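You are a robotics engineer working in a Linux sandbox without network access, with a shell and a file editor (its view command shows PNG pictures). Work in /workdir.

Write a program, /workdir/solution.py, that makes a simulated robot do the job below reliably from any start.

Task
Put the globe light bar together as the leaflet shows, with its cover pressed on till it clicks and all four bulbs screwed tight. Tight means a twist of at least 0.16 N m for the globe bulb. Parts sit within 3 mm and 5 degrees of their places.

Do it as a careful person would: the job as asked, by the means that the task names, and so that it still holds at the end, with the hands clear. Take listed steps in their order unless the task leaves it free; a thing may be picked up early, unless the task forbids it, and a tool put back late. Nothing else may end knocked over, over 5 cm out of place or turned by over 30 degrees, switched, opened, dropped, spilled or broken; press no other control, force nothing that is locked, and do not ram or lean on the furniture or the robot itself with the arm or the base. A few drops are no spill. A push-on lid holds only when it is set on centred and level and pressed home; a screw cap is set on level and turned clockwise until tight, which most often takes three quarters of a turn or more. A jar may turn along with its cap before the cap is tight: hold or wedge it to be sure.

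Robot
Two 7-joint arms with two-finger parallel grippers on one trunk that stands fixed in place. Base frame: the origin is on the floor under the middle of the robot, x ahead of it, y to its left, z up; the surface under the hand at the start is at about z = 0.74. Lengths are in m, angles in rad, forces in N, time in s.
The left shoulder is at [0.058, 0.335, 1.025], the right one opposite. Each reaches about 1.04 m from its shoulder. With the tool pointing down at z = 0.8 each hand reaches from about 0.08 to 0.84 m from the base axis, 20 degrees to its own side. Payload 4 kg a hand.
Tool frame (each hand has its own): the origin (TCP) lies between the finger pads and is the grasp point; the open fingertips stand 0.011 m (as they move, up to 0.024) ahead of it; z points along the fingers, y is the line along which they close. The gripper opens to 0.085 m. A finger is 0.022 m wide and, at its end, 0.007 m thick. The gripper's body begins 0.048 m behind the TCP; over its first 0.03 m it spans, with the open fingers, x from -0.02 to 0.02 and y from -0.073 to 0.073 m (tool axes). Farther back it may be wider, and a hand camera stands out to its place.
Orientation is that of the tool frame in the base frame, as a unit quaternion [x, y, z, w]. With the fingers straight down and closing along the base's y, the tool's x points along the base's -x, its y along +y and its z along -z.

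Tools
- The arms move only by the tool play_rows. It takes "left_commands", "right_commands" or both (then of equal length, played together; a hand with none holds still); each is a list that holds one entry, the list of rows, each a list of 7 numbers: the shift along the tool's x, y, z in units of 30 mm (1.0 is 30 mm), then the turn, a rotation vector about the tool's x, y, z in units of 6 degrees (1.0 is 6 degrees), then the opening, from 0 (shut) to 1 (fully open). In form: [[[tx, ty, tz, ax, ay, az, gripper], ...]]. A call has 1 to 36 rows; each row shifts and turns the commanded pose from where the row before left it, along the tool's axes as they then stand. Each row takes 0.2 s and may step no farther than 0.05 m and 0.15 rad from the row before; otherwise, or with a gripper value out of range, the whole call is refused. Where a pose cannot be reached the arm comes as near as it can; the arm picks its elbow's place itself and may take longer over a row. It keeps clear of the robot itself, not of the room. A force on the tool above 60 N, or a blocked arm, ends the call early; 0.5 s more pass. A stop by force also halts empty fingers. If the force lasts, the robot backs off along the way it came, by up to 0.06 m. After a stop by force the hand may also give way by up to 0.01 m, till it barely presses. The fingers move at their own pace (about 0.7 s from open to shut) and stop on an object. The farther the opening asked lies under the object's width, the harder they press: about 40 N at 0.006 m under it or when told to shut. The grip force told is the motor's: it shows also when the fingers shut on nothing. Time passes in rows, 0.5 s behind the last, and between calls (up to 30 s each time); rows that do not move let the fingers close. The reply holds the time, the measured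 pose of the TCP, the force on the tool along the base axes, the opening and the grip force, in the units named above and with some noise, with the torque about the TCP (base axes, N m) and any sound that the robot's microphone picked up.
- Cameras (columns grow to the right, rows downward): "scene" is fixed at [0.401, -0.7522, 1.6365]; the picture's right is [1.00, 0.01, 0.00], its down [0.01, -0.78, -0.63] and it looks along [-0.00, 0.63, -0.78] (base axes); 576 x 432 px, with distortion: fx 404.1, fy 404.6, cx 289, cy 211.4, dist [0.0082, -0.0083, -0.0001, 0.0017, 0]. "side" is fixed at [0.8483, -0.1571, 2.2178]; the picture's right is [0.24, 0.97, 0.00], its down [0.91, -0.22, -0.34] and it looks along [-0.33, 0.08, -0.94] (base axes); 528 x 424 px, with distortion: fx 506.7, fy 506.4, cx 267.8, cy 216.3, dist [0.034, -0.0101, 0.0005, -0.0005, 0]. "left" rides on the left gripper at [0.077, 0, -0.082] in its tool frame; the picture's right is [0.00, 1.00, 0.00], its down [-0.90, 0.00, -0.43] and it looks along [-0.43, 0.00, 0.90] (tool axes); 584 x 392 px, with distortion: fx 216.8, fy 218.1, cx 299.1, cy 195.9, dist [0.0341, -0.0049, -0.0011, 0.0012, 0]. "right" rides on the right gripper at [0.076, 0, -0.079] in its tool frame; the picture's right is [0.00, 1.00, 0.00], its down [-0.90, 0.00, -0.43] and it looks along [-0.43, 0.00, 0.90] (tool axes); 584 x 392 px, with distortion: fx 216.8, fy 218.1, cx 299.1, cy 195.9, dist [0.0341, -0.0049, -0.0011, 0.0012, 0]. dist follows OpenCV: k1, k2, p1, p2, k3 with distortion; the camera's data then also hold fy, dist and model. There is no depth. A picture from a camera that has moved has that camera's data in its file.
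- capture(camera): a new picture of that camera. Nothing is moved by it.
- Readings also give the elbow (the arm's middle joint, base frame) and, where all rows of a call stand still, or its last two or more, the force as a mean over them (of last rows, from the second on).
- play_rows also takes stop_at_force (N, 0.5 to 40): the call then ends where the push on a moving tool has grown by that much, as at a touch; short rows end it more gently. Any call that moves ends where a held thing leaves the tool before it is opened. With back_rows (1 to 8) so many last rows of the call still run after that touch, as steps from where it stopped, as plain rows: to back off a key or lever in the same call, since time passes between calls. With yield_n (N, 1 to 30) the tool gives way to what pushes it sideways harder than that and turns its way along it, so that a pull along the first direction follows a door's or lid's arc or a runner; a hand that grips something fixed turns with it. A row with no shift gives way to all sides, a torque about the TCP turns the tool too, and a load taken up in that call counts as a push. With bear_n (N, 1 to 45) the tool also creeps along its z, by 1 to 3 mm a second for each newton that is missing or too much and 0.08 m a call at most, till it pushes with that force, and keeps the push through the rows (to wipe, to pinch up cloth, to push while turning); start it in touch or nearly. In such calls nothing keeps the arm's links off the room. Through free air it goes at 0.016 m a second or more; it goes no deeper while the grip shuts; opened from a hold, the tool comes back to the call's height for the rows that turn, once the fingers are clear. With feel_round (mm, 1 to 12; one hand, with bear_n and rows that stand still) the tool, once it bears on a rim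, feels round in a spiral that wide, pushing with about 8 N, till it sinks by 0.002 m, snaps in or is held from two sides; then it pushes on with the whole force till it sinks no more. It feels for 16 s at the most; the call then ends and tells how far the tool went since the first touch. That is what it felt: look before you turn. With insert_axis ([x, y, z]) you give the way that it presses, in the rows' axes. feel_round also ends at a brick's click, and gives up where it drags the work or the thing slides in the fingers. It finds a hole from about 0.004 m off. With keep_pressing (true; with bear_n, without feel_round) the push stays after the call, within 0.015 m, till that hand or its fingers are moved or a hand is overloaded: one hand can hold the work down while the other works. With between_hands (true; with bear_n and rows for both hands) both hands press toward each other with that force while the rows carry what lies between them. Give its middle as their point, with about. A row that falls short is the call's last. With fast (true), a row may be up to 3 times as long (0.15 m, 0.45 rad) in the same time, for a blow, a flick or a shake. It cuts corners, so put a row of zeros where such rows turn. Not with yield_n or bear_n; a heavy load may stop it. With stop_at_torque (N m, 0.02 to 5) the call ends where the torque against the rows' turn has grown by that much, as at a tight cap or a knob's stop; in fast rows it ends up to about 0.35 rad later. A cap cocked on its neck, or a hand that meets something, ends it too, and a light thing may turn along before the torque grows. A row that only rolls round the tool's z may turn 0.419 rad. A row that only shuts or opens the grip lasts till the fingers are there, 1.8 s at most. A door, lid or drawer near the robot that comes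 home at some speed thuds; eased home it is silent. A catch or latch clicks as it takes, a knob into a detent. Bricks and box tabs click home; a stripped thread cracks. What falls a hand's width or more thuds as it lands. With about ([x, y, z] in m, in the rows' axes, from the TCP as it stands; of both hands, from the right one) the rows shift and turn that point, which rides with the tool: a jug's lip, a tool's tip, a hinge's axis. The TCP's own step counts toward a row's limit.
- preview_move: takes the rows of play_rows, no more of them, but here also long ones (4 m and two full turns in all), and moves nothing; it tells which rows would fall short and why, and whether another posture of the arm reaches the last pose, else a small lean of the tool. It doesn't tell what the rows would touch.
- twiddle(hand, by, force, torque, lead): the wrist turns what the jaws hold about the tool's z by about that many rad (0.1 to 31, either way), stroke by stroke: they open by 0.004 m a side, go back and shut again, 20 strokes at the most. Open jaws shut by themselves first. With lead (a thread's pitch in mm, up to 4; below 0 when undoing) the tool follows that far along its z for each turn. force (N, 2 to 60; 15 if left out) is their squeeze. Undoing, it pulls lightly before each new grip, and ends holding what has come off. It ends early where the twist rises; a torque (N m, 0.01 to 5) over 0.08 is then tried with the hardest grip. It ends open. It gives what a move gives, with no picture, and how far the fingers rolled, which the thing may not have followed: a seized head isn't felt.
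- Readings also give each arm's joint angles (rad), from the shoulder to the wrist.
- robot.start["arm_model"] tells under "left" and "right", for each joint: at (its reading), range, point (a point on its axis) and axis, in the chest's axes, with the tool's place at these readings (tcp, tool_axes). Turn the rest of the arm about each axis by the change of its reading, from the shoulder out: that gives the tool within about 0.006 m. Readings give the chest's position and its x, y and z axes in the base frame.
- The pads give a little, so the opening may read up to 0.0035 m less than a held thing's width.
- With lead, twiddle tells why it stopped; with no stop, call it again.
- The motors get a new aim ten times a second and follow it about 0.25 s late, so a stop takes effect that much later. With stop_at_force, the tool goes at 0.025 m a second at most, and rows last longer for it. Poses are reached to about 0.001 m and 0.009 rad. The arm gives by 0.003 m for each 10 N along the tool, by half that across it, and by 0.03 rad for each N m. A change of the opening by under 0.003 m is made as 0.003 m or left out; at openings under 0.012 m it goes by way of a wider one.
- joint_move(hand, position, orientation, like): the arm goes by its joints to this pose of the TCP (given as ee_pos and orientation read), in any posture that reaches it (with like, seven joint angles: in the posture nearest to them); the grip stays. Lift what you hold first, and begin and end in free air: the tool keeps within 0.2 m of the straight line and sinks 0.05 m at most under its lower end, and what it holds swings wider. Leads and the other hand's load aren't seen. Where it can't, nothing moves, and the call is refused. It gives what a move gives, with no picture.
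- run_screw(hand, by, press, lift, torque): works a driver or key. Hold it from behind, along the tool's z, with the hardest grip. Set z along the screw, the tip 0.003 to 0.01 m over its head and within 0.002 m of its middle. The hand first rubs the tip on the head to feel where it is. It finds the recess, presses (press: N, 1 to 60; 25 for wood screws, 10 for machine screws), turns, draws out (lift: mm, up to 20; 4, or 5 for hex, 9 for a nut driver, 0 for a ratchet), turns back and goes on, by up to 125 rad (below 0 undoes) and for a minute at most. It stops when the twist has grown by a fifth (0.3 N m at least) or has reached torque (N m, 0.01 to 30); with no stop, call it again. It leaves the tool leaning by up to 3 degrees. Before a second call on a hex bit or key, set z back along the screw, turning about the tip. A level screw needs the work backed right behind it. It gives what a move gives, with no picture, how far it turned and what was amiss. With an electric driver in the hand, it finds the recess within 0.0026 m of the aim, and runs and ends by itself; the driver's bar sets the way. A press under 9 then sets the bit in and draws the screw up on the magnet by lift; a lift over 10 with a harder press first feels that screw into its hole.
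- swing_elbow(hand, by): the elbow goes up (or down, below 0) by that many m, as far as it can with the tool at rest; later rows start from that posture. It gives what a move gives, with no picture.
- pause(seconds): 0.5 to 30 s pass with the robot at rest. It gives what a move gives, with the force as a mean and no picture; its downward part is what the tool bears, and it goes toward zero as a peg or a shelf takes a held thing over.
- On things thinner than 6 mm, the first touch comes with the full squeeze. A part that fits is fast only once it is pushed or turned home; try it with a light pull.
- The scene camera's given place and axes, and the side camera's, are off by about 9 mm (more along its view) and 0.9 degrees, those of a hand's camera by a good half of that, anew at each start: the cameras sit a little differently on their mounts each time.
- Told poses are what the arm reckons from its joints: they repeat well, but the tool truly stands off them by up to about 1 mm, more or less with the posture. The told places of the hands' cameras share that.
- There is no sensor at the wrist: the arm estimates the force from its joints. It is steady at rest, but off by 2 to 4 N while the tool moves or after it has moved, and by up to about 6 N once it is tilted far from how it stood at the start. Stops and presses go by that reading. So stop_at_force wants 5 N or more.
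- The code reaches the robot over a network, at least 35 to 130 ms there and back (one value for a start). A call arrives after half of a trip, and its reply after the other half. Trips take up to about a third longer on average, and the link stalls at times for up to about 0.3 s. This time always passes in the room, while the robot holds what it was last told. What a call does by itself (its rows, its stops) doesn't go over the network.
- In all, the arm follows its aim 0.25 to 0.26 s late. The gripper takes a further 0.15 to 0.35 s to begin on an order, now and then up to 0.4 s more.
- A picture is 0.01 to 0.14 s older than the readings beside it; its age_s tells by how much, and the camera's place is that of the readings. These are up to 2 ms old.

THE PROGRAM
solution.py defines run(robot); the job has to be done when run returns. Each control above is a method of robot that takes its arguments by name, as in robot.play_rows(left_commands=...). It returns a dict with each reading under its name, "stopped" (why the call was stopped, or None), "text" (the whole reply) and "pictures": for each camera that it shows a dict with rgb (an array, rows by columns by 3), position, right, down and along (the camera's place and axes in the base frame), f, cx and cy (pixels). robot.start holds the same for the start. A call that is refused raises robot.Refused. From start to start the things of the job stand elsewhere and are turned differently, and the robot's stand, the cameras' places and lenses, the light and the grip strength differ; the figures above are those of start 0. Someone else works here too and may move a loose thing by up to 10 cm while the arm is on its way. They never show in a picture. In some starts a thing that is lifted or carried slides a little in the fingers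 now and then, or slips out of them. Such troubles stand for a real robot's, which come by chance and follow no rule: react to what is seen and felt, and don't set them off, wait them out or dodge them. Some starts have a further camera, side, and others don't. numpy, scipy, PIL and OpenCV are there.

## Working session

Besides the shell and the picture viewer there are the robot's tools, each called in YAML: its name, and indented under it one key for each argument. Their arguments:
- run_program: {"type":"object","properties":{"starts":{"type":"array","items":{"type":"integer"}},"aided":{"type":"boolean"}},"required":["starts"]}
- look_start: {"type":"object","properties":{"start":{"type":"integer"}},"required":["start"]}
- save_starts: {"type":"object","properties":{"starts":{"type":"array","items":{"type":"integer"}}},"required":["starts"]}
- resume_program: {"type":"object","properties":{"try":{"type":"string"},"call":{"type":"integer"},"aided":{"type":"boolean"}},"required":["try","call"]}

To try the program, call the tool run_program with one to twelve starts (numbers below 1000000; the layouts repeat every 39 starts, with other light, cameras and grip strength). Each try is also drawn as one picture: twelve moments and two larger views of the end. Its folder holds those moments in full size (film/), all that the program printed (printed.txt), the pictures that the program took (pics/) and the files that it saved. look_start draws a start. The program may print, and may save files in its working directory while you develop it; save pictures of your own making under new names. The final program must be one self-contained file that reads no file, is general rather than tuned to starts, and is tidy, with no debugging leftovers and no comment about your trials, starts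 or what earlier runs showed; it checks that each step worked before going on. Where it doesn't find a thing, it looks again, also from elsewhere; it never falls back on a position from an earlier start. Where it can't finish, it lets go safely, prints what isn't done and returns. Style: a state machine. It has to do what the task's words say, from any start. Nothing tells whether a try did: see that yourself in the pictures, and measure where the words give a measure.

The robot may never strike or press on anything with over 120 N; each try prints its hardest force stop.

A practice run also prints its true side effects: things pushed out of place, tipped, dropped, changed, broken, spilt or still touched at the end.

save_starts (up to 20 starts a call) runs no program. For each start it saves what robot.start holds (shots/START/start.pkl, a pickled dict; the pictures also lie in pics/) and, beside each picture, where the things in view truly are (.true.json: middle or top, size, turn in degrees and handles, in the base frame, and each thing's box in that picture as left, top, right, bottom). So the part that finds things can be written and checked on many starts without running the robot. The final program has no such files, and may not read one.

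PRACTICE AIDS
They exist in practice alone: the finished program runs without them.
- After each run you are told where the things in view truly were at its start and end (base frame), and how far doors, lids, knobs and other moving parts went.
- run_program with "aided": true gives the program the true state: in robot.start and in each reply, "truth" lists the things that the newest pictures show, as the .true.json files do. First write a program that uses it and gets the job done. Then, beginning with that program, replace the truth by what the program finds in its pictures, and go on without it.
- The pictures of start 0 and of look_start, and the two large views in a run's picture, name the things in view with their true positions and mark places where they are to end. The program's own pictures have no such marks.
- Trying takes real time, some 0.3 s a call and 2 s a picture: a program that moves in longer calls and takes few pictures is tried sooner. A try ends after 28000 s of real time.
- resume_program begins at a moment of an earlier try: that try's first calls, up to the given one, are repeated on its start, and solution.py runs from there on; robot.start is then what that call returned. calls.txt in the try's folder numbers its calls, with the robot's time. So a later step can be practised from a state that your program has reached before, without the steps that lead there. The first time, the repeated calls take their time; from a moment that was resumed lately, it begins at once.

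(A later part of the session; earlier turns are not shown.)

```bash
cd /workdir && cat src/50_arm.py src/60_plan.py
```

```text
# ------------------------------------------------------------------ the arms

FINGERS_DOWN = np.diag([1.0, -1.0, -1.0])
WRIST, FOREARM, UPPER_ARM = 0.3095, 0.314, 0.42
HOVER = 0.08            # the hand looks from this far above a grip or a seat


class Hindered(Exception):
    """A move did not end where it was meant to."""


def aimed(point, direction, facing):
    """The tool at a point, along a direction, with its camera side toward the azimuth facing."""
    return pose(point, turn_between(-UP, direction) @ turn(UP * facing) @ FINGERS_DOWN)


def facing_of(tools):
    x, z = tools[..., :3, 0], tools[..., :3, 2]
    level = x + (z - UP) * (x[..., 2] / (1 - z[..., 2]))[..., None]
    return np.arctan2(level[..., 1], level[..., 0])


class Arm:
    """One arm with its hand and camera. Every move starts from the pose last read."""

    def __init__(self, robot, side):
        self.robot, self.side, self.sign = robot, side, 1 if side == "left" else -1
        model = robot.start["arm_model"][side]
        self.shoulder = np.add(robot.start["chest position"], model["point"][1])
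        self.roll_sense = -np.sign(np.dot(model["axis"][6], model["tool_axes"][2]))
        self.mount = None
        self.note(robot.start)
        self.opening = FULL_GAP
        self.home = aimed((0.36, 0.38 * self.sign, 1.04), -UP, -2.0 * self.sign)

    def note(self, reply):
        self.reply = reply
        rotation = Rotation.from_quat(reply[self.side + "_orientation"]).as_matrix()
        self.tool = pose(reply[self.side + "_ee_pos"], rotation)
        self.gap = reply[self.side + "_finger_gap"]
        return reply

    def look(self):
        picture = self.robot.capture(camera=self.side)["pictures"][self.side]
        return View(picture, self.mount, self.tool, self.gap)

    def holds(self, kind):
        return -0.0045 < self.gap - KINDS[kind].width < 0.0025 and self.opening < self.gap - 0.003

    def wrist(self, tools):
        return tools[..., :3, 3] - WRIST * tools[..., :3, 2] - self.shoulder

    def bearing(self, tools):
        """The forearm's azimuth, with the elbow held a little outward."""
        wrist = self.wrist(tools)
        return np.arctan2(wrist[..., 1], wrist[..., 0]) - 0.2 * self.sign

    def roll(self, tools):
        return wrap(facing_of(tools) - self.bearing(tools))

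    def strain(self, tools, lift=0.0):
        """How awkward poses are for this arm, also when lifted; infinite where out of reach."""
        wrist = self.wrist(tools) + UP * lift
        length = np.linalg.norm(wrist, axis=-1)
        at_wrist = np.arccos(np.clip(
            (length ** 2 + FOREARM ** 2 - UPPER_ARM ** 2) / (2 * length * FOREARM), -1, 1))
        slope = np.arcsin(wrist[..., 2] / length) - at_wrist
        forearm = unit(wrist * (1, 1, 0)) * np.cos(slope)[..., None] + UP * np.sin(slope)[..., None]
        bend = np.arccos(np.clip(np.sum(forearm * tools[..., :3, 2], -1), -1, 1))
        tilt, roll = np.arccos(np.clip(-tools[..., 2, 2], -1, 1)), np.abs(self.roll(tools))
        cost = ((tilt / 0.6) ** 2 + 2 * ramp(length, 0.68, 0.73) + 2 * ramp(-length, -0.34, -0.27)
                + ramp(roll, 2.2, 2.75) + ramp(-bend, -0.35, 0) + ramp(bend, 1.7, 2.0))
        crossed = (tools[..., 1, 3] * self.sign < -0.2) | (wrist[..., 1] * self.sign < -0.5)
        within = (length > 0.27) & (length < 0.728) & (roll < 2.75) & (bend < 2.0) & (tilt < 1.1)
        return np.where(within & ~crossed, cost, np.inf)

    def glide(self, start, goal, step=0.04):
        """The poses from start to goal, turning the way round that the last joint allows."""
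        first, distance = self.roll(start), apart(start, goal)
        if start is self.tool and abs(first) > 2.6:
            told = self.roll_sense * self.reply[self.side + "_joint angles"][6]
            first = told + wrap(first - told)
        swing = self.roll(goal) - first + self.bearing(goal) - self.bearing(start)
        if abs(wrap(swing)) < 0.3 and distance < 0.15:
            swing = wrap(swing)
        lean = np.linalg.norm(goal[:3, 2] - start[:3, 2])
        count = int(np.ceil(max(distance / step, np.hypot(swing, lean) / 0.125, 1e-6)))
        return [aimed(start[:3, 3] + share * (goal - start)[:3, 3],
                      unit(start[:3, 2] + share * (goal - start)[:3, 2]),
                      facing_of(start) + share * swing)
                for share in np.arange(1, count + 1) / count]

    def path(self, stops, step=0.04, start=None):
        """The poses through these stops, resting for a row at each."""
        poses, last = [], self.tool if start is None else start
        for stop in stops:
            poses += self.glide(last, stop, step)
            poses.append(poses[-1])
            last = stop
        return poses

    def rows(self, poses, start=None):
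        starts = [self.tool if start is None else start, *poses]
        steps = [inverse(a) @ b for a, b in zip(starts, poses)]
        return [[*map(float, step[:3, 3] / 0.03),
                 *map(float, Rotation.from_matrix(step[:3, :3]).as_rotvec(degrees=True) / 6),
                 self.opening / FULL_GAP] for step in steps]

    def play(self, rows, **options):
        for first in range(0, len(rows), 36):
            commands = {self.side + "_commands": [rows[first:first + 36]]}
            if self.note(self.robot.play_rows(**commands, **options))["stopped"]:
                break
        return self.reply

    def can_follow(self, poses):
        """Whether the robot expects to follow these poses."""
        few = poses[::-int(np.ceil(len(poses) / 36))][::-1]
        try:
            reply = self.robot.preview_move(**{self.side + "_commands": [self.rows(few)]})
        except self.robot.Refused:
            return True
        return "would fall short" not in reply["text"]

    def move(self, *stops, step=0.04):
        for _ in range(3):
            if self.play(self.rows(self.path(stops, step)))["stopped"]:
                raise Hindered(self.reply["stopped"])
            stops = stops[-1:]
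            miss = inverse(self.tool) @ stops[0]
            if np.linalg.norm(miss[:3, 3]) < 0.004 and angle_of(miss) < 0.03:
                return
            if np.linalg.norm(miss[:3, 3]) > 0.03 or angle_of(miss) > 0.2:
                break
        raise Hindered("the arm fell short")

    def lower(self, depth, force=8.0, step=0.004):
        """Go straight down until something is touched, and tell whether it was."""
        rows = self.rows(self.glide(self.tool, raised(self.tool, -depth), step))
        return bool(self.play(rows, stop_at_force=force)["stopped"])

    def settle_at(self, goal, points):
        """Come down to a pose till these points of the tool frame are right to a hair."""
        for _ in range(3):
            self.move(raised(goal, 0.009), goal, step=0.01)
            if np.abs(apply(self.tool, points) - apply(goal, points))[:, :2].max() < 0.00035:
                return

    def set_gap(self, gap):
        self.opening = min(gap, FULL_GAP)
        self.play(self.rows([self.tool]))


# ------------------------------------------------------------------ planning

SPINS = np.arange(24) * np.pi / 12
LEANS = {"holder": (0, -0.2, 0.2, -0.4, 0.4, -0.6, 0.6, -0.8),
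         "cover": (0, -0.15, 0.15, -0.3, 0.3),
         "sleeve": (0, -0.2, 0.2, -0.4, 0.4, -0.6, 0.6, -0.8),
         "bulb": (-0.6, -0.45, -0.75, -0.3, -0.9)}
WIDE, NARROW = 0.012, 0.006     # by how much the fingers open beyond a part's width


@dataclass
class Plan:
    arm: Arm
    part: Thing
    grasp: np.ndarray       # the tool in the part's frame
    goal: np.ndarray        # the part's frame when it is let go
    slot: int               # None where it is only put down elsewhere
    cost: float

    @property
    def pick(self):
        return self.part.frame @ self.grasp

    @property
    def place(self):
        return self.goal @ self.grasp


def grasps_of(part):
    """Tool poses in a part's frame from which it can be mounted, the pads on its sides."""
    kind, up = KINDS[part.kind], part.frame[2, :3]
    first = np.arctan2(up[1], up[0]) if abs(up[2]) < 0.9 else 0.0
    spins, places = SPINS, [(0, 0)]
    if part.kind == "cover":
        spins, places = (0, np.pi), itertools.product((0, -0.012, 0.012, -0.024, 0.024), (0, 0.005))
    grasps = np.array([pose((along, 0, kind.grip + higher), turn(UP * (first + spin)) @ FINGERS_DOWN)
                       @ pose(rotation=turn(Y_AXIS * lean)) @ pose(-UP * kind.behind)
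                       for along, higher in places for lean in LEANS[part.kind] for spin in spins])
    tools = part.frame @ grasps
    return grasps[(np.abs(tools[:, 2, 1]) < 0.3) & (tools[:, 2, 2] < -0.4)]


def any_grasps_of(part):
    """Grasps that do for moving a part: a globe can be taken from any side but its neck's."""
    if part.kind != "bulb":
        return grasps_of(part)
    grasps = inverse(part.frame) @ pose(part.point) @ globe_grasps()
    return grasps[(np.abs(grasps[:, 2, 1]) < 0.57) & (grasps[:, 2, 2] < 0.6)]


@functools.lru_cache(maxsize=None)
def globe_grasps():
    """Tool poses round a globe at the origin, from above and aslant, deep and shallow."""
    directions = [-UP] + [way * np.sin(tilt) - UP * np.cos(tilt)
                          for tilt in (0.25, 0.5, 0.75) for way in spokes(8)]
    tools = np.array([aimed(-behind * direction, direction, facing)
                      for behind in (0.007, 0.014) for direction in directions for facing in SPINS])
    return tools[np.abs(tools[:, 2, 1]) < 0.45]


def turned_copies(frame, count):
    """The frame in that many turns about the vertical through its origin."""
    return np.array([pose(frame[:3, 3], turn(UP * 2 * np.pi * k / count) @ frame[:3, :3])
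                     for k in range(count)])


def crowding(table, tool, kind, things):
    """The cost of how near the hand comes to things on its way down, and the opening to use."""
    near = [thing for thing in things
            if np.linalg.norm(thing.point - tool[:3, 3]) < EXTENT[thing.kind] + 0.3]
    way = [tool, raised(tool, 0.025), raised(tool, HOVER)]
    for gap, penalty in ((KINDS[kind].width + WIDE, 0), (KINDS[kind].width + NARROW, 2)):
        room = table.hand_room(way, gap, near) + table.slack
        if room > 0.0025 - 0.001 * penalty:
            return penalty + 0.006 / np.clip(room, 0.002, 0.012), gap
        if room < -0.003:
            break
    return np.inf, gap


def plans_for(table, arm, part, grasps, goals, slot=None, ignore=(), most=5):
    """The best ways for an arm to take a part to one of these goal frames."""
    things = table.things(part, *ignore)
    picks, places = part.frame @ grasps, goals[:, None] @ grasps
    held_at = (grasps @ pose(UP * KINDS[part.kind].behind))[:, :3, 3] - UP * KINDS[part.kind].grip
    cost = (arm.strain(picks, HOVER) + arm.strain(places, HOVER) + 60 * np.linalg.norm(held_at, axis=1)
            + 0.1 * np.abs(arm.roll(picks) - arm.roll(arm.tool))
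            + 0.1 * np.abs(arm.roll(places) - arm.roll(picks)))
    crowded, plans = {}, []
    for index in np.argsort(cost, axis=None):
        g, k = np.unravel_index(index, cost.shape)
        total = cost[g, k]
        if total == np.inf or (len(plans) >= most and total + 1 > plans[most - 1].cost):
            break
        for tool in (picks[k], places[g, k]):
            key = (np.round(tool, 3) + 0.0).tobytes()
            if key not in crowded and total < np.inf:
                crowded[key] = crowding(table, tool, part.kind, things)[0]
            total += crowded.get(key, 0)
        if total < np.inf:
            plans = sorted(plans + [Plan(arm, part, grasps[k], goals[g], slot, total)],
                           key=lambda plan: plan.cost)
    return plans[:most]


def mounting_plans(table, arm, part, ignore=()):
    """Ways to put a part into the open slot that lies nearest to the arm and can be served."""
    seats = {slot: table.seat(part.kind, slot) for slot in table.open_slots(part.kind)}
    for slot in sorted(seats, key=lambda slot: np.linalg.norm(seats[slot][:3, 3] - arm.shoulder)):
        goals = turned_copies(seats[slot], KINDS[part.kind].turns)
        plans = plans_for(table, arm, part, grasps_of(part), goals, slot, ignore)
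        if plans:
            return plans
    return []


def free_spots(table, part, arm):
    """Places on the bare mat with room all round, those handiest for the arm first."""
    spots = apply(table.axes, table.cells[::2, ::2][table.bare[::2, ::2]]) + UP * 0.002
    spots = spots[table.on_mat(spots, 0.06) & (local(table.axes, spots)[:, 1] < 0.2)]
    room = np.min([thing.distance(spots) - 0.02 * (thing.kind in ("bar", "leaflet"))
                   for thing in table.things(part)], 0)
    reach = np.linalg.norm((spots - arm.shoulder)[:, :2], axis=1)
    worth = (np.minimum(room, 0.085) - 0.15 * np.maximum(np.abs(reach - 0.47) - 0.1, 0)
             - 0.02 * np.linalg.norm(spots - part.point, axis=1))
    chosen = []
    for k in np.argsort(-worth):
        if room[k] > 0.04 and all(np.linalg.norm(spots[k] - spot) > 0.06 for spot in chosen):
            chosen.append(spots[k])
    return [np.array([*spot[:2], TABLE]) for spot in chosen]


def resting_frames(part, spot, arm):
    """How a part may be left at a spot: upright, or a bulb with its base away from the arm."""
    if part.kind != "bulb":
        return turned_copies(pose(spot), 24)
    frames = turned_copies(pose(spot + UP * GLOBE, part.frame[:3, :3]), 16)
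    return frames[unit(frames[:, :2, 2]) @ unit((arm.shoulder - spot)[:2]) > 0.3]


def relay_plans(table, arms, part):
    """Ways to put a part down where the arm that is best placed for an open slot can take it."""
    seats = [table.seat(part.kind, slot)[:3, 3] for slot in table.open_slots(part.kind)]
    server = min(arms, key=lambda arm: 0.15 * np.linalg.norm(part.point - arm.shoulder) + min(
        max(np.linalg.norm(seat - arm.shoulder), 0.68) for seat in seats))
    arms = [arm for arm in arms if can_take(table, arm, part, table.things(part))]
    for spot in free_spots(table, part, server)[:20] if arms else ():
        goals = resting_frames(part, spot, server)
        goals = goals[[clearance(apply(goal, part_skin(part.kind)), table.things(part)).min() > 0.02
                       for goal in goals]]
        plans = [plan for arm in arms for plan in plans_for(table, arm, part, any_grasps_of(part), goals)]
        if plans:
            return sorted(plans, key=lambda plan: plan.cost)
    return []


def can_take(table, arm, part, things):
    picks = part.frame @ any_grasps_of(part)
    return any(crowding(table, pick, part.kind, things)[0] < np.inf
               for pick in picks[arm.strain(picks, HOVER) < np.inf])


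def in_the_way(table, arms, part):
    """Whether a part lies where the cover goes, or will be shut in once the bar is filled."""
    if table.bar.distance(part.point) > 0.1:
        return False
    flat = apply(part.frame, part_skin(part.kind)) * (1, 1, 0) + UP * (TABLE + 0.01)
    if Thing("cover", table.seat("cover", 0)).distance(flat).min() < 0.002:
        return True
    kinds = list(KINDS)[:list(KINDS).index(part.kind) + 1]
    filled = [Thing(kind, table.seat(kind, slot)) for kind in kinds for slot in range(KINDS[kind].count)]
    return not any(can_take(table, arm, part, table.fixtures() + filled) for arm in arms)


def route(table, arm, start, goal, load=None):
    """Stops from start to goal, at the lowest height at which hand and load clear everything."""
    things = table.things() if load is None else table.things(load.part)
    points, margins = hand_skin(round(arm.gap, 2))
    if load is not None:
        carried = local(load.grasp, part_skin(load.part.kind))
        points, margins = np.vstack([points, carried]), np.append(margins, np.zeros(len(carried)))
    if apart(start, goal) < 0.012 and angle_of(inverse(start) @ goal) < 0.1:
        return [goal]
    lowest = max(start[2, 3], goal[2, 3])
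    best = (-np.inf, None)
    for rise, inward in itertools.product((0, 0.025, 0.05, 0.08, 0.12), (0, 0.1, 0.2)):
        ends = [raised(end, lowest + rise - end[2, 3]) for end in (start, goal)]
        if inward:
            way = arm.glide(*ends)
            middle = way[len(way) // 2]
            ends.insert(1, shifted(middle, -inward * table.axes[:3, 1]))
        way = np.array(arm.path(ends[1:], start=ends[0]))
        if np.linalg.norm(arm.wrist(way), axis=1).max() > 0.731:
            ends = [pulled_in(arm, end) for end in ends]
            way = np.array(arm.path(ends[1:], start=ends[0]))
        swept = np.stack([apply(tool, points) for tool in way])
        room = min((table.room(swept, things) - margins).min(), swept[..., 2].min() - TABLE - 0.042)
        stops = [end for end in ends if min(apart(end, start), apart(end, goal)) > 0.004] + [goal]
        if room > 0.012:
            return stops
        best = max(best, (room, stops), key=lambda item: item[0])
    if best[0] < 0.002:
        raise Hindered("no clear way")
    return best[1]


def pulled_in(arm, tool):
    """The pose, moved level toward the shoulder as far as the arm's length demands."""
    wrist = arm.wrist(tool)
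    level = np.linalg.norm(wrist[:2])
    allowed = np.sqrt(max(0.728 ** 2 - wrist[2] ** 2, 0.04))
    return shifted(tool, -unit(wrist * (1, 1, 0)) * max(0, level - allowed))


def viewpoint(table, arm, point, distance, facings):
    """A clear, reachable pose with the tool pointing at a point from that distance."""
    outward = unit((point - arm.shoulder) * (1, 1, 0))
    for tilt in np.arange(0, 0.75, 0.1):
        direction = outward * np.sin(tilt) - UP * np.cos(tilt)
        for facing in facings:
            tool = aimed(point - distance * direction, direction, facing)
            if arm.strain(tool, 0.02) < np.inf and table.hand_room([tool], FULL_GAP, table.things()) > 0.02:
                return tool
    return None
```

```bash
cd /workdir && cat src/20_fit.py src/30_find.py
```

```text
# --------------------------------------------------------------- edge models
# An edge sample is a row of point, tangent, outward direction and tone. The
# tone weighs the colours so that the inside reads higher; ANY takes either side.

ANY = (0.0, 0.0, 0.0)
PALE = (0.7, -0.4, 0.7)
BRASS = (0.9, 0.3, -0.6)
NOT_BLUE = (0.0, 0.0, -1.0)
YELLOW = (0.5, 0.5, -1.0)
COPPER = (1.0, -0.3, -0.7)


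def samples(points, tangent, outward, tone):
    return np.hstack([np.broadcast_to(part, points.shape)
                      for part in (points, tangent, outward, tone)])


def spokes(count, normal=UP):
    """Unit vectors all round a normal."""
    angles = (np.arange(count) + 0.5) * 2 * np.pi / count
    flat = np.column_stack([np.cos(angles), np.sin(angles), np.zeros(count)])
    return flat @ turn_between(UP, normal + 1e-6).T


def circle(middle, radius, tone, count=32, normal=UP):
    out = spokes(count, normal)
    return samples(np.add(middle, radius * out), np.cross(normal, out), out, tone)


def line(start, end, outward, tone, count):
    start, end = np.array(start, float), np.array(end, float)
    shares = (np.arange(count)[:, None] + 0.9) / (count + 0.8)
    return samples(start + shares * (end - start), unit(end - start), outward, tone)


def oblong(middle, half_x, half_y, tone, count_x, count_y):
    x, y = X_AXIS * half_x, Y_AXIS * half_y
    return np.vstack([part for s in (-1, 1) for part in (
        line(middle + s * y - x, middle + s * y + x, s * Y_AXIS, tone, count_x),
        line(middle + s * x - y, middle + s * x + y, s * X_AXIS, tone, count_y))])


def flanks(eye, low, high, tone, count):
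    """The two outline edges of a cone from (radius, z) low to (radius, z) high."""
    (r0, z0), (r1, z1) = low, high
    radius_at_eye = r0 + (r1 - r0) * (eye[2] - z0) / (z1 - z0)
    opening = radius_at_eye / np.hypot(eye[0], eye[1])
    if abs(opening) > 0.97:
        return np.zeros((0, 12))
    angles = np.arctan2(eye[1], eye[0]) + np.arccos(opening) * np.array([-1, 1])
    outs = np.column_stack([np.cos(angles), np.sin(angles), np.zeros(2)])
    return np.vstack([line(out * r0 + UP * z0, out * r1 + UP * z1, out, tone, count)
                      for out in outs])


def box_outline(eye, middle, half, tone, count):
    """The edges of a box at which a seen face meets an unseen one."""
    edges = [np.zeros((0, 12))]
    for i, j, a, b in ((i, (i + 1) % 3, a, b) for i in range(3) for a in (-1, 1) for b in (-1, 1)):
        first, second, along = a * np.eye(3)[i], b * np.eye(3)[j], np.eye(3)[3 - i - j] * half
        point = middle + (first + second) * half
        if ((eye - point) @ first) * ((eye - point) @ second) < 0:
            edges.append(line(point - along, point + along, first + second, tone, count))
    return np.vstack(edges)


def outline(kind, eye):
    """The edges that a thing shows to an eye, all in the thing's own frame."""
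    if kind in ("holder", "socket"):
        parts = [circle(UP * HOLDER_HEIGHT, 0.0088, NOT_BLUE),
                 circle(UP * HOLDER_HEIGHT, 0.0132, PALE)]
        if kind == "holder":
            parts += [flanks(eye, (0.0135, 0.02), (0.0135, 0.043), PALE, 5),
                      box_outline(eye, UP * 0.008, np.array([0.0157, 0.0157, 0.0077]), PALE, 8)]
    elif kind == "sleeve":
        rim = circle(UP * SLEEVE_HEIGHT, 0.0141, np.negative(BRASS))
        foot = circle(UP * 0.0005, 0.0178, ANY)
        parts = [rim, circle(UP * SLEEVE_HEIGHT, 0.0178, BRASS), foot[foot[:, 6:9] @ eye > 0.02],
                 flanks(eye, (0.018, 0.001), (0.018, 0.024), ANY, 4)]
    elif kind == "bulb":
        share = GLOBE ** 2 / (eye @ eye)
        globe = circle(eye * share, GLOBE * np.sqrt(1 - share), PALE, 48, unit(eye))
        collar = circle(UP * -0.033, 0.0083, PALE, 20)
        collar[:, 6:9] = -UP
        parts = [globe[globe[:, 2] > -0.02], collar[collar[:, :2] @ unit(eye)[:2] > 0.002],
                 flanks(eye, (0.0085, -0.033), (0.0128, -0.023), PALE, 5),
                 flanks(eye, (0.0068, -0.047), (0.0068, -0.034), ANY, 7)]
    elif kind == "cover":
        parts = [circle((u, 0, COVER_HEIGHT), 0.01455, ANY) for u in SLOTS]
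        parts.append(oblong(UP * COVER_HEIGHT, 0.186, 0.0278, ANY, 50, 8))
    elif kind == "bar":
        parts = [oblong(np.array([u, 0, BAR_TOP]), 0.01675, 0.01675, ANY, 6, 6) for u in SLOTS]
        parts += [oblong(np.array([u, v, 0.005]), 0.012, 0.00285, COPPER, 4, 1)
                  for u in SLOTS for v in (-0.008, 0.008)]
        parts += [oblong(UP * BAR_TOP, 0.026, 0.008, YELLOW, 8, 4),
                  oblong(UP * BAR_TOP, 0.185, 0.0236, ANY, 36, 0)]
    elif kind == "rack":
        parts = [circle((u, 0, 0.0226), 0.0089, np.negative(BRASS)) for u in (-0.042, 0.042)]
    else:
        left, right, rise = X_AXIS * -0.21, X_AXIS * 0.21, np.array([0, 0.14, 0.262])
        parts = [line(left, right, -rise, PALE, 40), line(left, left + rise, -X_AXIS, PALE, 20),
                 line(right, right + rise, X_AXIS, PALE, 20)]
    return np.vstack(parts)


class Trace:
    """A thing's edges in one view, with how strong an edge the picture has across each."""
    STEP = 0.25

    def __init__(self, kind, frame, view, others, reach):
        edges = outline(kind, local(frame, view.eye))
        solids = [Thing("holder" if kind == "socket" else kind, frame), *others]
        edges = edges[view.shows(apply(frame, edges[:, :3]), solids)]
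        self.view, self.points, tone = view, edges[:, :3], edges[:, 9:]
        self.pixels, ahead, out = (
            view.project(apply(frame, self.points + 1e-4 * way))
            for way in (0, edges[:, 3:6], edges[:, 6:9]))
        tangent = unit(ahead - self.pixels)
        self.normals = tangent[:, ::-1] * [1, -1]
        self.normals *= np.sign(np.sum(self.normals * (out - self.pixels), 1))[:, None]
        ticks = np.arange(-reach - 0.75, reach + 0.76, self.STEP)
        across = self.pixels[:, None] + ticks[:, None] * self.normals[:, None]
        colours = sum(read(view.image, across + k * tangent[:, None], cv2.INTER_CUBIC)
                      for k in (-1, 0, 1)) / 3
        fall = colours[:, :-6] - colours[:, 6:]
        strength = np.where(tone.any(1)[:, None], np.sum(fall * tone[:, None], 2),
                            np.linalg.norm(fall, axis=2) / 1.7)
        self.strength = np.maximum(strength, 0) * read(view.clear, across[:, 3:-3])
        self.ticks = ticks[3:-3]

    def offsets(self, frame, camera=None):
        """How far outward, in pixels, the edges lie if the thing has this frame instead."""
        pixels = self.view.project(apply(frame, self.points), camera)
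        return np.sum((pixels - self.pixels) * self.normals, 1)

    def support(self, offsets):
        """The picture's support, from 0 to 1, for each edge at its offset."""
        index = np.round((offsets - self.ticks[0]) / self.STEP).astype(int)
        inside = (index >= 0) & (index < len(self.ticks))
        strength = self.strength[np.arange(len(self.points)), np.where(inside, index, 0)]
        return inside * strength / (strength + 15)

    def nearest(self, offsets, width):
        """The offset of the edge that lies next to each, and a weight for it."""
        middle = self.strength[:, 1:-1]
        before, after = self.strength[:, :-2], self.strength[:, 2:]
        peak = (middle >= before) & (middle > after)
        places = self.ticks[1:-1] + self.STEP * peak * (before - after) / (
            2 * np.minimum(before + after - 2 * middle, -1e-6))
        weights = peak * middle ** 2 / (middle ** 2 + 12 ** 2) / (
            1 + ((places - offsets[:, None]) / width) ** 2) ** 2
        rows, best = np.arange(len(offsets)), (weights * np.sqrt(middle)).argmax(1)
        return places[rows, best], weights[rows, best]


def settle(traces, offsets_for, spread, values, widths):
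    """Least squares on the nearest edges; spread says how far each value may be off."""
    free = np.flatnonzero(spread)
    for width in widths:
        offsets = offsets_for(values)
        slopes = np.column_stack([
            (np.concatenate(offsets_for(values + 1e-5 * np.eye(len(values))[k]))
             - np.concatenate(offsets)) / 1e-5 * spread[k] for k in free])
        found = [trace.nearest(offset, width) for trace, offset in zip(traces, offsets)]
        wanted, weights = (np.concatenate(part) for part in zip(*found))
        weighed = slopes.T * weights / (0.8 + width) ** 2
        values = values.copy()
        values[free] += spread[free] * np.linalg.solve(
            weighed @ slopes + np.eye(len(free)),
            weighed @ (wanted - np.concatenate(offsets)) - values[free] / spread[free])
    return values


@dataclass
class Fit:
    frame: np.ndarray
    quality: float      # the share of its edges that the pictures confirm
    count: int          # how many edge samples were in sight

    @property
    def evidence(self):
        return (self.quality - 0.35) * self.count


def fit(kind, frame, views, spread, others=(), pivot=None):
    """Move a thing's model onto the pictures' edges.

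    The spread gives, for a shift and a turn in the pivot's axes, how far it may be off.
    """
    spread = np.array(spread, float)
    pivot = pose(frame[:3, 3]) if pivot is None else pivot
    held = inverse(pivot) @ frame

    def frame_for(values):
        return pivot @ twist(values) @ held

    def offsets_for(values):
        return [trace.offsets(frame_for(values)) for trace in traces]

    values, random = np.zeros(6), np.random.default_rng(0)
    far = 2.5 * (spread[:3].max() + spread[3:].max() * min(EXTENT.get(kind, 0.02), 0.2))
    for search in (True, False):
        reaches = [np.clip(far / view.scale(frame[:3, 3]), 4, 40) if search else 4 for view in views]
        traces = [Trace(kind, frame_for(values), view, others, reach)
                  for view, reach in zip(views, reaches)]
        traces = [trace for trace in traces if len(trace.points)]
        count = sum(len(trace.points) for trace in traces)
        if count < 10:
            return Fit(frame, 0.0, count)
        if search:
            slopes = [np.array(s) / 1e-5 for s in zip(*map(offsets_for, 1e-5 * np.eye(6)))]
            best = np.zeros((1, 6))
            for size, number in ((1.2, 1500), (0.35, 600), (0.12, 400)):
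                tried = np.vstack([best, np.resize(best, (number, 6))
                                   + random.normal(size=(number, 6)) * spread * size])
                score = sum(trace.support(tried @ slope).sum(1)
                            for trace, slope in zip(traces, slopes)) / count
                score -= 0.004 * np.sum((tried / (spread + 1e-9)) ** 2, 1)
                best = tried[np.argsort(-score)[:12]]
            values = best[0]
        values = settle(traces, offsets_for, spread, values, (1.5, 1.0, 0.7))
    quality = sum(trace.nearest(offset, 1.5)[1].sum()
                  for trace, offset in zip(traces, offsets_for(values))) / count
    return Fit(frame_for(values), quality, count)


def calibrate(views, bar):
    """The camera's true mount and the bar's frame, from views of the bar from several sides."""
    traces = []
    for view in views:
        first = find_bar([view], bar[:3, 3], 0.04, yaw_of(bar) + np.arange(-0.06, 0.07, 0.02))[0]
        alone = fit("bar", first, [view], (0.002, 0.002, 0.005, 0.01, 0.01, 0.01))
        if alone.quality > 0.35 and alone.count > 100:
            trace = Trace("bar", alone.frame, view, (), 3)
            traces.append((trace, trace.nearest(np.zeros(len(trace.points)), 1.0)))
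    if len(traces) < 3:
        return None

    def misses(values):
        return np.concatenate([
            np.sqrt(weights) * (trace.offsets(bar @ twist(values[:6]),
                                              trace.view.told @ twist(values[6:])) - wanted)
            for trace, (wanted, weights) in traces] + [3 * values / spread])

    spread = np.array([0.03, 0.03, 0.0004, 0.001, 0.001, 0.1] + [0.01] * 3 + [0.02] * 3)
    values = least_squares(misses, np.zeros(12), x_scale=spread, loss="soft_l1").x
    return twist(values[6:]), bar @ twist(values[:6])


# ------------------------------------------------------------ finding things

def grid(middle, half, step, height):
    ticks = np.arange(-half, half + step / 2, step)
    x, y = np.meshgrid(middle[0] + ticks, middle[1] + ticks, indexing="ij")
    return np.stack([x, y, np.full_like(x, TABLE + height)], -1)


def match(views, template, reach, points, yaws):
    """The best frame and score for a flat template, given as (map, region, weight) terms."""
    step = points[1, 0, 0] - points[0, 0, 0]
    border = int(reach / step)
    wide = grid(points.mean((0, 1)), (len(points) // 2 + border) * step, step, points[0, 0, 2] - TABLE)
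    pixels = [view.project(wide) for view in views]
    sights = [read(view.clear, where) for view, where in zip(views, pixels)]
    x, y = grid((0, 0), border * step, step, 0).transpose(2, 0, 1)[:2]
    layers = {name: sum((2 * read(getattr(view, name), where) - 1) * sight
                        for view, where, sight in zip(views, pixels, sights)) / (sum(sights) + 0.2)
              for name, _, _ in template(x, y)}
    best = (-np.inf, None)
    for yaw in yaws:
        kernels = {name: 0 for name in layers}
        for name, region, weight in template(x * np.cos(yaw) + y * np.sin(yaw),
                                             y * np.cos(yaw) - x * np.sin(yaw)):
            kernels[name] = kernels[name] + region * weight / region.sum()
        score = sum(cv2.matchTemplate(layers[name], kernel.astype(np.float32), cv2.TM_CCORR)
                    for name, kernel in kernels.items())
        i, j = np.unravel_index(score.argmax(), score.shape)
        if score[i, j] > best[0]:
            best = (score[i, j], flat_pose(*wide[i + border, j + border, :2], TABLE, yaw))
    return best[1], best[0]


def within(values, middle, half):
    return np.abs(np.abs(values) - middle) < half


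def bar_template(u, v):
    racks = within(u, RACKS[1][0], 0.065) & within(v - RACKS[1][1], 0, 0.017)
    label = within(u, 0, 0.024) & within(v, 0, 0.008)
    return (("mat", within(u, 0, 0.185) & within(v, 0, 0.021), -0.25),
            ("mat", within(u, 0, 0.185) & within(v, 0.036, 0.009), 0.2),
            ("mat", racks, -0.15), ("warm", racks, 0.1), ("warm", label, 0.15),
            ("warm", within(np.abs(u) - 0.095, 0.0475, 0.012) & within(v, 0, 0.011), 0.1),
            ("warm", within(u, 0.095, 0.025) & within(v, 0, 0.02), -0.15))


def cover_template(u, v):
    from_hole = np.hypot(np.abs(np.abs(u) - 0.095) - 0.0475, v)
    plate = within(u, 0, 0.184) & within(v, 0, 0.026) & (from_hole > 0.016)
    round_it = within(u, 0, 0.202) & within(v, 0, 0.044)
    return (("mat", plate, -0.35), ("pale", plate & (from_hole < 0.025), 0.25),
            ("pale", from_hole < 0.012, -0.25), ("warm", plate, -0.1),
            ("mat", round_it & (np.abs(v) > 0.032), 0.25),
            ("mat", round_it & (np.abs(u) > 0.19), 0.1))


def leaflet_template(u, v):
    return (("white", within(u, 0, 0.2) & within(v - 0.05, 0, 0.042), 0.4),
            ("mat", within(u, 0, 0.2) & within(v - 0.015, 0, 0.012), -0.15),
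            ("mat", within(u, 0, 0.2) & within(v + 0.015, 0, 0.012), 0.25),
            ("mat", within(u, 0.24, 0.02) & within(v - 0.01, 0, 0.02), 0.2))


def find_bar(views, middle, half, yaws):
    step = 0.002 if half < 0.1 else 0.005
    return match(views, bar_template, 0.41, grid(middle, half, step, BAR_TOP), yaws)


def find_cover(views, middle, half):
    points = grid(middle, half, 0.003, COVER_HEIGHT)
    return match(views, cover_template, 0.21, points, np.arange(0, np.pi, 0.03))


def find_leaflet(views, bar):
    points = grid(apply(bar, (0, 0.17, 0)), 0.3, 0.006, 0)
    return match(views, leaflet_template, 0.27, points, yaw_of(bar) + np.arange(-0.7, 0.71, 0.04))


def part_scores(kind, view, points):
    """How much the picture looks like an upright part with its top, or its globe, at each point."""
    def around(image, radius, drop=0.0, count=12):
        return view.value(image, points[:, None] + radius * spokes(count) - UP * drop)

    def low(values, share):
        return np.sort(values, 1)[:, :max(1, int(share * values.shape[1]))].mean(1)

    if kind == "holder":
        ring, mouth = low(around(view.pale, 0.0112), 0.6), around(view.pale, 0.0035, count=6).mean(1)
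        body = 1 - around(view.mat, 0.011, 0.032, 8).mean(1)
        apart_from_others = 1 - low(around(view.white, 0.031, 0.03), 0.6)
        porcelain = 1 - low(around(view.warm, 0.012, 0.02), 0.5)
        return ramp((ring - mouth) / (ring + 0.3), 0, 0.5) * body * apart_from_others * porcelain
    if kind == "sleeve":
        gold = np.maximum(view.image[..., 0] - view.image[..., 2], 0) / 40
        ring, hole = low(around(gold, 0.016, count=16), 0.7), around(gold, 0.009).mean(1)
        outside = low(around(gold, 0.026), 0.6)
        dark = 1 - around(view.white, 0.008).mean(1)
        return (ring - 0.6 * hole - outside) / (ring + 0.4) * dark * 1.5
    toward = unit(view.eye - points)
    side = unit(np.cross(toward, (0.01, 1, 0)))
    flat = spokes(16)
    disc = flat[:, :1] * side[:, None] + flat[:, 1:2] * np.cross(toward, side)[:, None]
    core, inner, outer = (view.value(image, points[:, None] + radius * disc) for image, radius in (
        (view.white, 0.009), (view.pale, 0.021), (view.pale, 0.029)))
    rim = np.clip((inner - outer) / (inner + 0.2) * 2, 0, 1)
    return low(core, 0.3) * np.sqrt(rim.mean(1) * np.minimum(low(inner, 0.25) * 2, 1))


def spot_parts(kind, view, middle, half):
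    """Likely places of upright parts of a kind, best first, as (score, origin)."""
    height = {"holder": HOLDER_HEIGHT, "sleeve": SLEEVE_HEIGHT, "bulb": GLOBE}[kind]
    points = grid(middle, half, 0.002, height).reshape(-1, 3)
    cue = view.warm if kind == "sleeve" else view.white
    ring = {"holder": 0.011, "sleeve": 0.016, "bulb": 0.015}[kind] * spokes(4)
    points = points[view.value(view.clear, points[:, None])[:, 0] > 0.99]
    points = points[view.value(cue, points[:, None] + ring).mean(1) > 0.3]
    scores, found = part_scores(kind, view, points), []
    while len(found) < 8 and scores.max(initial=0) > 0.3:
        best = points[scores.argmax()]
        found.append((scores.max(), best if kind == "bulb" else best - UP * height))
        scores[np.linalg.norm(points - best, axis=1) < 0.025] = 0
    return found


def bulb_frame(middle, toward_base):
    return pose(middle, turn_between(UP, -toward_base + 1e-6))


def bulb_directions(view, middle):
    """Likely directions from a lying bulb's globe to its base, best first."""
    azimuths, droops = np.meshgrid(np.arange(0, 2 * np.pi, 0.06), (BULB_DROOP, 0.0, -0.3))
    ways = np.stack([np.cos(azimuths) * np.cos(droops), np.sin(azimuths) * np.cos(droops),
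                     -np.sin(droops)], -1).reshape(-1, 3)
    side = unit(np.cross(ways, view.eye - middle))

    def at(image, along, across):
        offsets = np.array(across)[:, None] * side[:, None]
        return view.value(image, middle + along * ways[:, None] + offsets).mean(1)

    score = (at(view.pale, 0.029, (-0.006, 0, 0.006)) - at(view.pale, 0.029, (-0.016, 0.016))
             + sum(at(view.mat, along, (-0.012, 0.012)) - at(view.mat, along, (-0.003, 0.003))
                   for along in (0.035, 0.040, 0.045)) / 5)
    score += 0.1 * (droops.ravel() == BULB_DROOP)
    found = []
    for _ in range(3):
        found.append(ways[score.argmax()])
        score[ways @ found[-1] > 0.96] = -9
    return found


def measure(kind, origin, views, others):
    """Fit a part that stands, or a bulb that lies, near this origin."""
    if kind == "holder":
        fits = [fit(kind, flat_pose(*origin, yaw), views, (0.002, 0.002, 0, 0, 0, 0.15), others)
                for yaw in np.arange(4) * np.pi / 8]
    elif kind == "sleeve":
        fits = [fit(kind, pose(origin), views, (0.002, 0.002, 0, 0, 0, 0), others)]
    else:
        fits = []
        for way in bulb_directions(views[-1], origin):
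            level = unit(way * (1, 1, 0))
            lying = level * np.cos(BULB_DROOP) - UP * np.sin(BULB_DROOP)
            propped = clearance(origin + 0.048 * lying[None], others)[0] < 0.002
            droop = 0.12 * propped
            fits.append(fit(kind, bulb_frame(origin, way if propped else lying), views,
                            (0.002, 0.002, 0, 0, droop, 0.08), others,
                            flat_pose(*origin, np.arctan2(way[1], way[0]))))
    return max(fits, key=lambda found: found.evidence)
```

```bash
cd /workdir && cat src/40_table.py logx.py brief.py build.py; ls runs/ ; ls runs/015_start5 | head -30; nproc; free -g
```

```text
# ----------------------------------------------------------------- the table

class Table:
    """What is known to be on the table, and where the room round it is free."""
    CELL, HALF = 0.01, 0.9

    def __init__(self, bar, leaflet):
        self.bar, self.leaflet = Thing("bar", bar), Thing("leaflet", leaflet)
        self.parts = []
        self.slack = 0.0        # by how much the hand's margin may shrink where nothing else will do
        self.axes = bar
        self.cells = grid((0, 0), self.HALF, self.CELL, -TABLE)
        self.bare = np.zeros(self.cells.shape[:2], bool)

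    def fixtures(self):
        racks = [Thing("rack", self.bar.frame @ pose((*rack, 0))) for rack in RACKS]
        return [self.bar, self.leaflet, *racks]

    def things(self, *but):
        return [thing for thing in self.fixtures() + self.parts if thing not in but]

    def loose(self, kind=None):
        return [part for part in self.parts if part.slot is None and kind in (None, part.kind)]

    def mounted(self, kind):
        return [part for part in self.parts if part.slot is not None and part.kind == kind]

    def open_slots(self, kind):
        taken = [part.slot for part in self.mounted(kind)]
        return [slot for slot in range(KINDS[kind].count) if slot not in taken]

    def seat(self, kind, slot):
        return self.bar.frame @ pose((0 if kind == "cover" else SLOTS[slot], 0, KINDS[kind].seat))

    def map_mat(self, view):
        """Note where the mat is bare. Its rim counts as a wall, the rest at the back as clutter."""
        self.bare |= view.value(view.mat * view.clear, apply(self.axes, self.cells)) > 0.9
        wide = cv2.morphologyEx(self.bare.astype(np.uint8), cv2.MORPH_OPEN, np.ones((3, 3)))
        count, labels, stats, _ = cv2.connectedComponentsWithStats(wide)
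        if count > 1:
            mat = self.cells[labels == 1 + stats[1:, cv2.CC_STAT_AREA].argmax()]
            self.low, self.high = np.percentile(mat[:, :2], (0.3, 99.7), axis=0)
        known = clearance(apply(self.axes, self.cells + UP * 0.002), self.things()) < 0.03
        clutter = ~self.bare & ~known & (self.cells[..., 1] > 0.2)
        clutter = cv2.morphologyEx(clutter.astype(np.uint8), cv2.MORPH_OPEN, np.ones((4, 4)))
        self.to_clutter = self.CELL * (cv2.distanceTransform(1 - clutter, cv2.DIST_L2, 5) - 0.5)

    def on_mat(self, points, margin=0.0):
        flat = local(self.axes, points)[..., :2]
        return ((flat > self.low + margin) & (flat < self.high - margin)).all(-1)

    def room(self, points, things):
        """For each point, the distance to the table top, the walls, the clutter and these things."""
        u, v, z = np.moveaxis(local(self.axes, points), -1, 0)
        i, j = (np.clip(np.round((w + self.HALF) / self.CELL), 0, len(self.cells) - 1).astype(int)
                for w in (u, v))
        back = self.high[1] - np.where(z > 0.4, 0.18, 0.02)
        return np.minimum.reduce([z, u - self.low[0], self.high[0] - u, back - v,
                                  np.maximum(self.to_clutter[i, j], z - 0.14),
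                                  clearance(points, things)])

    def hand_room(self, tools, gap, things):
        points, margins = hand_skin(round(gap, 3))
        return (self.room(np.stack([apply(tool, points) for tool in tools]), things) - margins).min()

    def scan(self, view, held=None):
        """Bring the loose holders, sleeves and bulbs in line with a hand camera's picture."""
        self.map_mat(view)
        small = [part for part in self.loose() if part.kind != "cover" and part is not held]
        fixed = self.things(*small)
        ahead = view.eye + view.frame[:3, 2] * (view.eye[2] - TABLE)
        found = []
        for kind in ("bulb", "holder", "sleeve"):
            for score, origin in spot_parts(kind, view, ahead, min(0.4, 1.4 * (view.eye[2] - TABLE))):
                part = Thing(kind, pose(origin), np.linalg.norm(origin - view.eye))
                foot = np.array([[*origin[:2], TABLE + 0.002]])
                if (part.seen_from < 0.5 and self.on_mat(origin, -0.02) and score > 0.4
                        and clearance(foot, fixed)[0] > 0.008 and view.shows(part.middle[None], fixed)[0]):
                    others = fixed + [p for p in small if np.linalg.norm(p.middle - part.middle) > 0.03]
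                    measured = measure(kind, origin, [view], others)
                    if measured.quality > 0.5 and measured.count > 30:
                        part.frame = measured.frame
                        found.append((measured.quality, part))
        fresh = []
        for _, part in sorted(found, key=lambda item: -item[0]):
            if all(np.linalg.norm(part.middle - other.middle) > 0.028 for other in fresh):
                fresh.append(part)
        confirmed = [self.merge(part, small) for part in fresh]
        for part in small:
            middle = part.middle + 0.006 * spokes(6)
            if (part not in confirmed and part in self.parts
                    and np.linalg.norm(part.middle - view.eye) < 0.45
                    and view.shows(middle, self.things(part)).all()
                    and view.value(view.mat, middle).mean() > 0.8):
                self.parts.remove(part)
        return confirmed

    def merge(self, part, known):
        """Enter a part that was just seen; a closer look counts for more than an earlier one."""
        for old in known:
            distance = np.linalg.norm(old.middle - part.middle)
            if distance < 0.025 and old in self.parts:
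                if part.seen_from < 1.2 * old.seen_from or (distance > 0.008 and old.kind == part.kind):
                    old.kind, old.frame, old.seen_from = part.kind, part.frame, part.seen_from
                return old
        self.parts.append(part)
        return part

    def find_cover(self, views, near, half):
        """Enter the cover, if these pictures show it within that distance of a point."""
        self.parts = [part for part in self.parts if part not in self.loose("cover")]
        frame, score = find_cover(views, near, half)
        found = fit("cover", frame, views, (0.003, 0.003, 0, 0, 0, 0.012), self.things())
        if score < 0.55 or found.quality < 0.45 or self.bar.distance(found.frame[:3, 3]) < 0.01:
            return None
        cover = Thing("cover", found.frame)
        self.parts = [part for part in self.parts
                      if part.slot is not None or cover.distance(part.middle) > 0.005] + [cover]
        return cover



# ---- development logging
import time as _t, pickle as _p, traceback as _tb
_L=open('log.txt','w'); _T0=_t.time()
def log(*a): print(*a,file=_L); _L.flush()
def mm(v): return ' '.join('%.1f'%(x*1000) for x in np.ravel(v))
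def fr(f): return mm(f[:3,3])+' y%.1f t%.1f'%(np.degrees(yaw_of(f)),np.degrees(tilt_of(f)))
_STD=('time','left_','right_','chest','left joints','right joints','stopped in')
_N=[0]
class _R:
    def __init__(s,r): s.r=r; s.start=r.start; s.Refused=r.Refused; s.t=0
    def __getattr__(s,n):
        def f(**k):
            t=_t.time()
            try: r=getattr(s.r,n)(**k)
            except s.Refused as e: log('   REFUSED',n,e); raise
            _N[0]+=1; dt=_t.time()-t
            if n=='capture':
                log('   #%d capture %s'%(_N[0],k['camera'])); s.truth=r.get('truth')
            elif n=='preview_move': log('   #%d preview %.1fs'%(_N[0],dt),r['text'][:230])
            else:
                h=k.get('hand') or ('left' if 'left_commands' in k else 'right'); s.t=r['time']
                x=[l for l in r['text'].split('\n') if not l.startswith(_STD)]
                T=pose(r[h+'_ee_pos'],Rotation.from_quat(r[h+'_orientation']).as_matrix())
                log('   #%d %s %s%s t%.0f %.1fs'%(_N[0],h[0],n[:4],len(k[h+'_commands'][0]) if n=='play_rows' else '',r['time'],dt),mm(T[:3,3]),'f%.0f t%.0f'%(np.degrees(facing_of(T)),np.degrees(np.arccos(min(1,-T[2,2])))),'F',r[h+'_wrist_force'],'gap',mm(r[h+'_finger_gap']),'J',r[h+'_joint angles'][4:],{a:b for a,b in k.items() if 'comm' not in a and a!='hand'} or '',' | '.join(x)[:300])
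            return r
        return f
_fit=fit
def fit(kind,frame,views,spread,others=(),pivot=None):
    r=_fit(kind,frame,views,spread,others,pivot)
    import sys
    who=sys._getframe(1).f_code.co_name
    if who not in('measure','<listcomp>'):
        ax=frame if pivot is None else pivot; d=Rotation.from_matrix(ax[:3,:3].T@r.frame[:3,:3]@frame[:3,:3].T@ax[:3,:3]).as_rotvec(degrees=True)
        log('      fit',who,kind,'q%.2f n%d'%(r.quality,r.count),'d',mm((r.frame-frame)[:3,3]@ax[:3,:3]),'r',d.round(1))
        if len(views)==1 and who!='calibrate': overlay(kind,r.frame,views[0],others,'%s_%d'%(who,int(1000*max(spread[:3]))))
    return r
def overlay(kind,f,v,others,tag):
    im=cv2.resize(np.clip(v.image,0,255).astype(np.uint8)[...,::-1],None,fx=2,fy=2,interpolation=cv2.INTER_CUBIC)
    px=Trace(kind,f,v,others,3).pixels
    if not len(px): return
    for q in px: cv2.circle(im,tuple(int(x) for x in np.round((q+.5)*2-.5)),1,(0,0,255),-1)
    lo=np.maximum(0,px.min(0)*2-50).astype(int); hi=(px.max(0)*2+50).astype(int)
    cv2.imwrite('ov_%03d_%s_%s.jpg'%(_N[0],kind,tag),im[lo[1]:hi[1],lo[0]:hi[0]])
_cal=calibrate
def calibrate(views,bar):
    r=_cal(views,bar)
    log('   CAL',None if r is None else (mm(r[0][:3,3]),mm(Rotation.from_matrix(r[0][:3,:3]).as_rotvec()),fr(r[1]))); return r
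_look=Arm.look; _LOOKS={}
def look(self):
    v=_look(self); _LOOKS[_N[0]]=(self.side,self.mount,self.tool,self.gap); return v
Arm.look=look
_TABLES={}
def _wrap(name):
    f=getattr(Job,name)
    def g(self):
        p=self.plan
        log('==',name,'#%d real %.0f'%(_N[0],_t.time()-_T0),*(() if name!='reach' else (p.arm.side,p.part.kind,fr(p.part.frame),'slot',p.slot,'cost %.1f'%p.cost,'goal',fr(p.goal))))
        if self.table: _TABLES[_N[0]]=(name,[(q.kind,q.frame,q.slot) for q in self.table.things()],p and (p.part.kind,p.part.frame,p.grasp,p.slot))
        if name=='choose':
            log('   loose:','; '.join(q.kind[0]+' '+' '.join('%.0f'%(x*1000) for x in q.point[:2]) for q in self.table.loose()))
            _p.dump((self.table,[(a.mount,a.reply) for a in self.arms],self.clicked,self.arm.side),open('snap_%03d.pkl'%_N[0],'wb')) if SNAP else 0
        return f(self)
    g.__name__=name; setattr(Job,name,g)
SNAP=False
for _n in 'locate survey choose search reach look_round grip carry insert check take_back put_down press tighten recover finish'.split(): _wrap(_n)
def run(robot):
    try: Job(_R(robot)).run()
    except Exception: log(_tb.format_exc()); print(_tb.format_exc()[-600:])
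    _p.dump((_LOOKS,_TABLES),open('state.pkl','wb'))
    print('calls',_N[0],'real %.0f'%(_t.time()-_T0))
import sys,re
for d in sys.argv[1:]:
    out=[];print('#####',d)
    for l in open(d+'/log.txt'):
        l=l.rstrip()
        if l.startswith('== reach'): out.append('\n'+re.sub(r' real \d+| goal.*| 740.0| t0.0','',l[9:]))
        elif l.startswith('=='):
            if l.split()[1] not in('choose','grip','carry','insert','check'): out.append('['+' '.join(l.split()[1:3])+']')
        elif 'fit' in l[:10]:
            w=l.split()
            if w[1]=='calibrate': continue
            out.append({'look_at_load':'L','seat_in':'S','check':'C','tighten':'T'}.get(w[1],w[1])+w[3][2:]+('(%s)'%','.join(w[6:9]) if w[1]!='look_at_load' else ''))
        elif 'CAL' in l: out.append(l.strip())
        elif 'preview' in l:
            if 'every row' not in l: out.append('PREVIEW-NO')
        elif re.search(r'stop_at_force.*\} \S',l): w=l.split(); out.append('{%s z%s %s}'%(w[0],w[7],'snap' if 'snap' in l else ''))
        elif ' twid ' in l: out.append('{'+l[l.index('} ')+2:][:90]+'}')
        elif 'heard' in l or 'stopped' in l or 'REFUSED' in l or 'Error' in l: out.append('!!'+l.split()[0]+l[l.find('J [')+26:][:200])
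    print(' '.join(out))
import glob,sys
src=''.join(open(f).read() for f in sorted(glob.glob('/workdir/src/*.py')))
open('/workdir/core.py','w').write(src)
if len(sys.argv)>1:
    if sys.argv[1]=='final': open('/workdir/solution.py','w').write(src.rstrip()+'\n')
    else: open('/workdir/solution.py','w').write(src+'\n'+open(sys.argv[1]).read())
003_start4
004_start0
005_start0
006_start0
007_start0
008_start0
009_start0
010_start0
011_start0
012_start0
013_start0
014_start1
015_start2
015_start3
015_start5
015_start7
calls.txt
film
film.png
log.txt
ov_054_bulb_look_at_load_1.jpg
ov_054_bulb_look_at_load_3.jpg
ov_056_bulb_look_at_load_1.jpg
ov_056_bulb_look_at_load_3.jpg
ov_079_holder_look_at_load_1.jpg
ov_079_holder_look_at_load_3.jpg
ov_082_bar_seat_in_1.jpg
ov_082_holder_look_at_load_1.jpg
ov_082_holder_look_at_load_3.jpg
ov_089_holder_check_2.jpg
ov_099_holder_look_at_load_1.jpg
ov_099_holder_look_at_load_3.jpg
ov_102_bar_seat_in_1.jpg
ov_102_holder_look_at_load_1.jpg
ov_102_holder_look_at_load_3.jpg
ov_116_holder_check_2.jpg
ov_126_holder_look_at_load_1.jpg
ov_126_holder_look_at_load_3.jpg
ov_129_bar_seat_in_1.jpg
ov_129_holder_look_at_load_1.jpg
ov_129_holder_look_at_load_3.jpg
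ov_135_holder_check_2.jpg
ov_165_holder_look_at_load_1.jpg
ov_165_holder_look_at_load_3.jpg
ov_168_bar_seat_in_1.jpg
ov_168_holder_look_at_load_1.jpg
2
               total        used        free      shared  buff/cache   available
Mem:               3           0           3           0           0           3
Swap:              0           0           0
```

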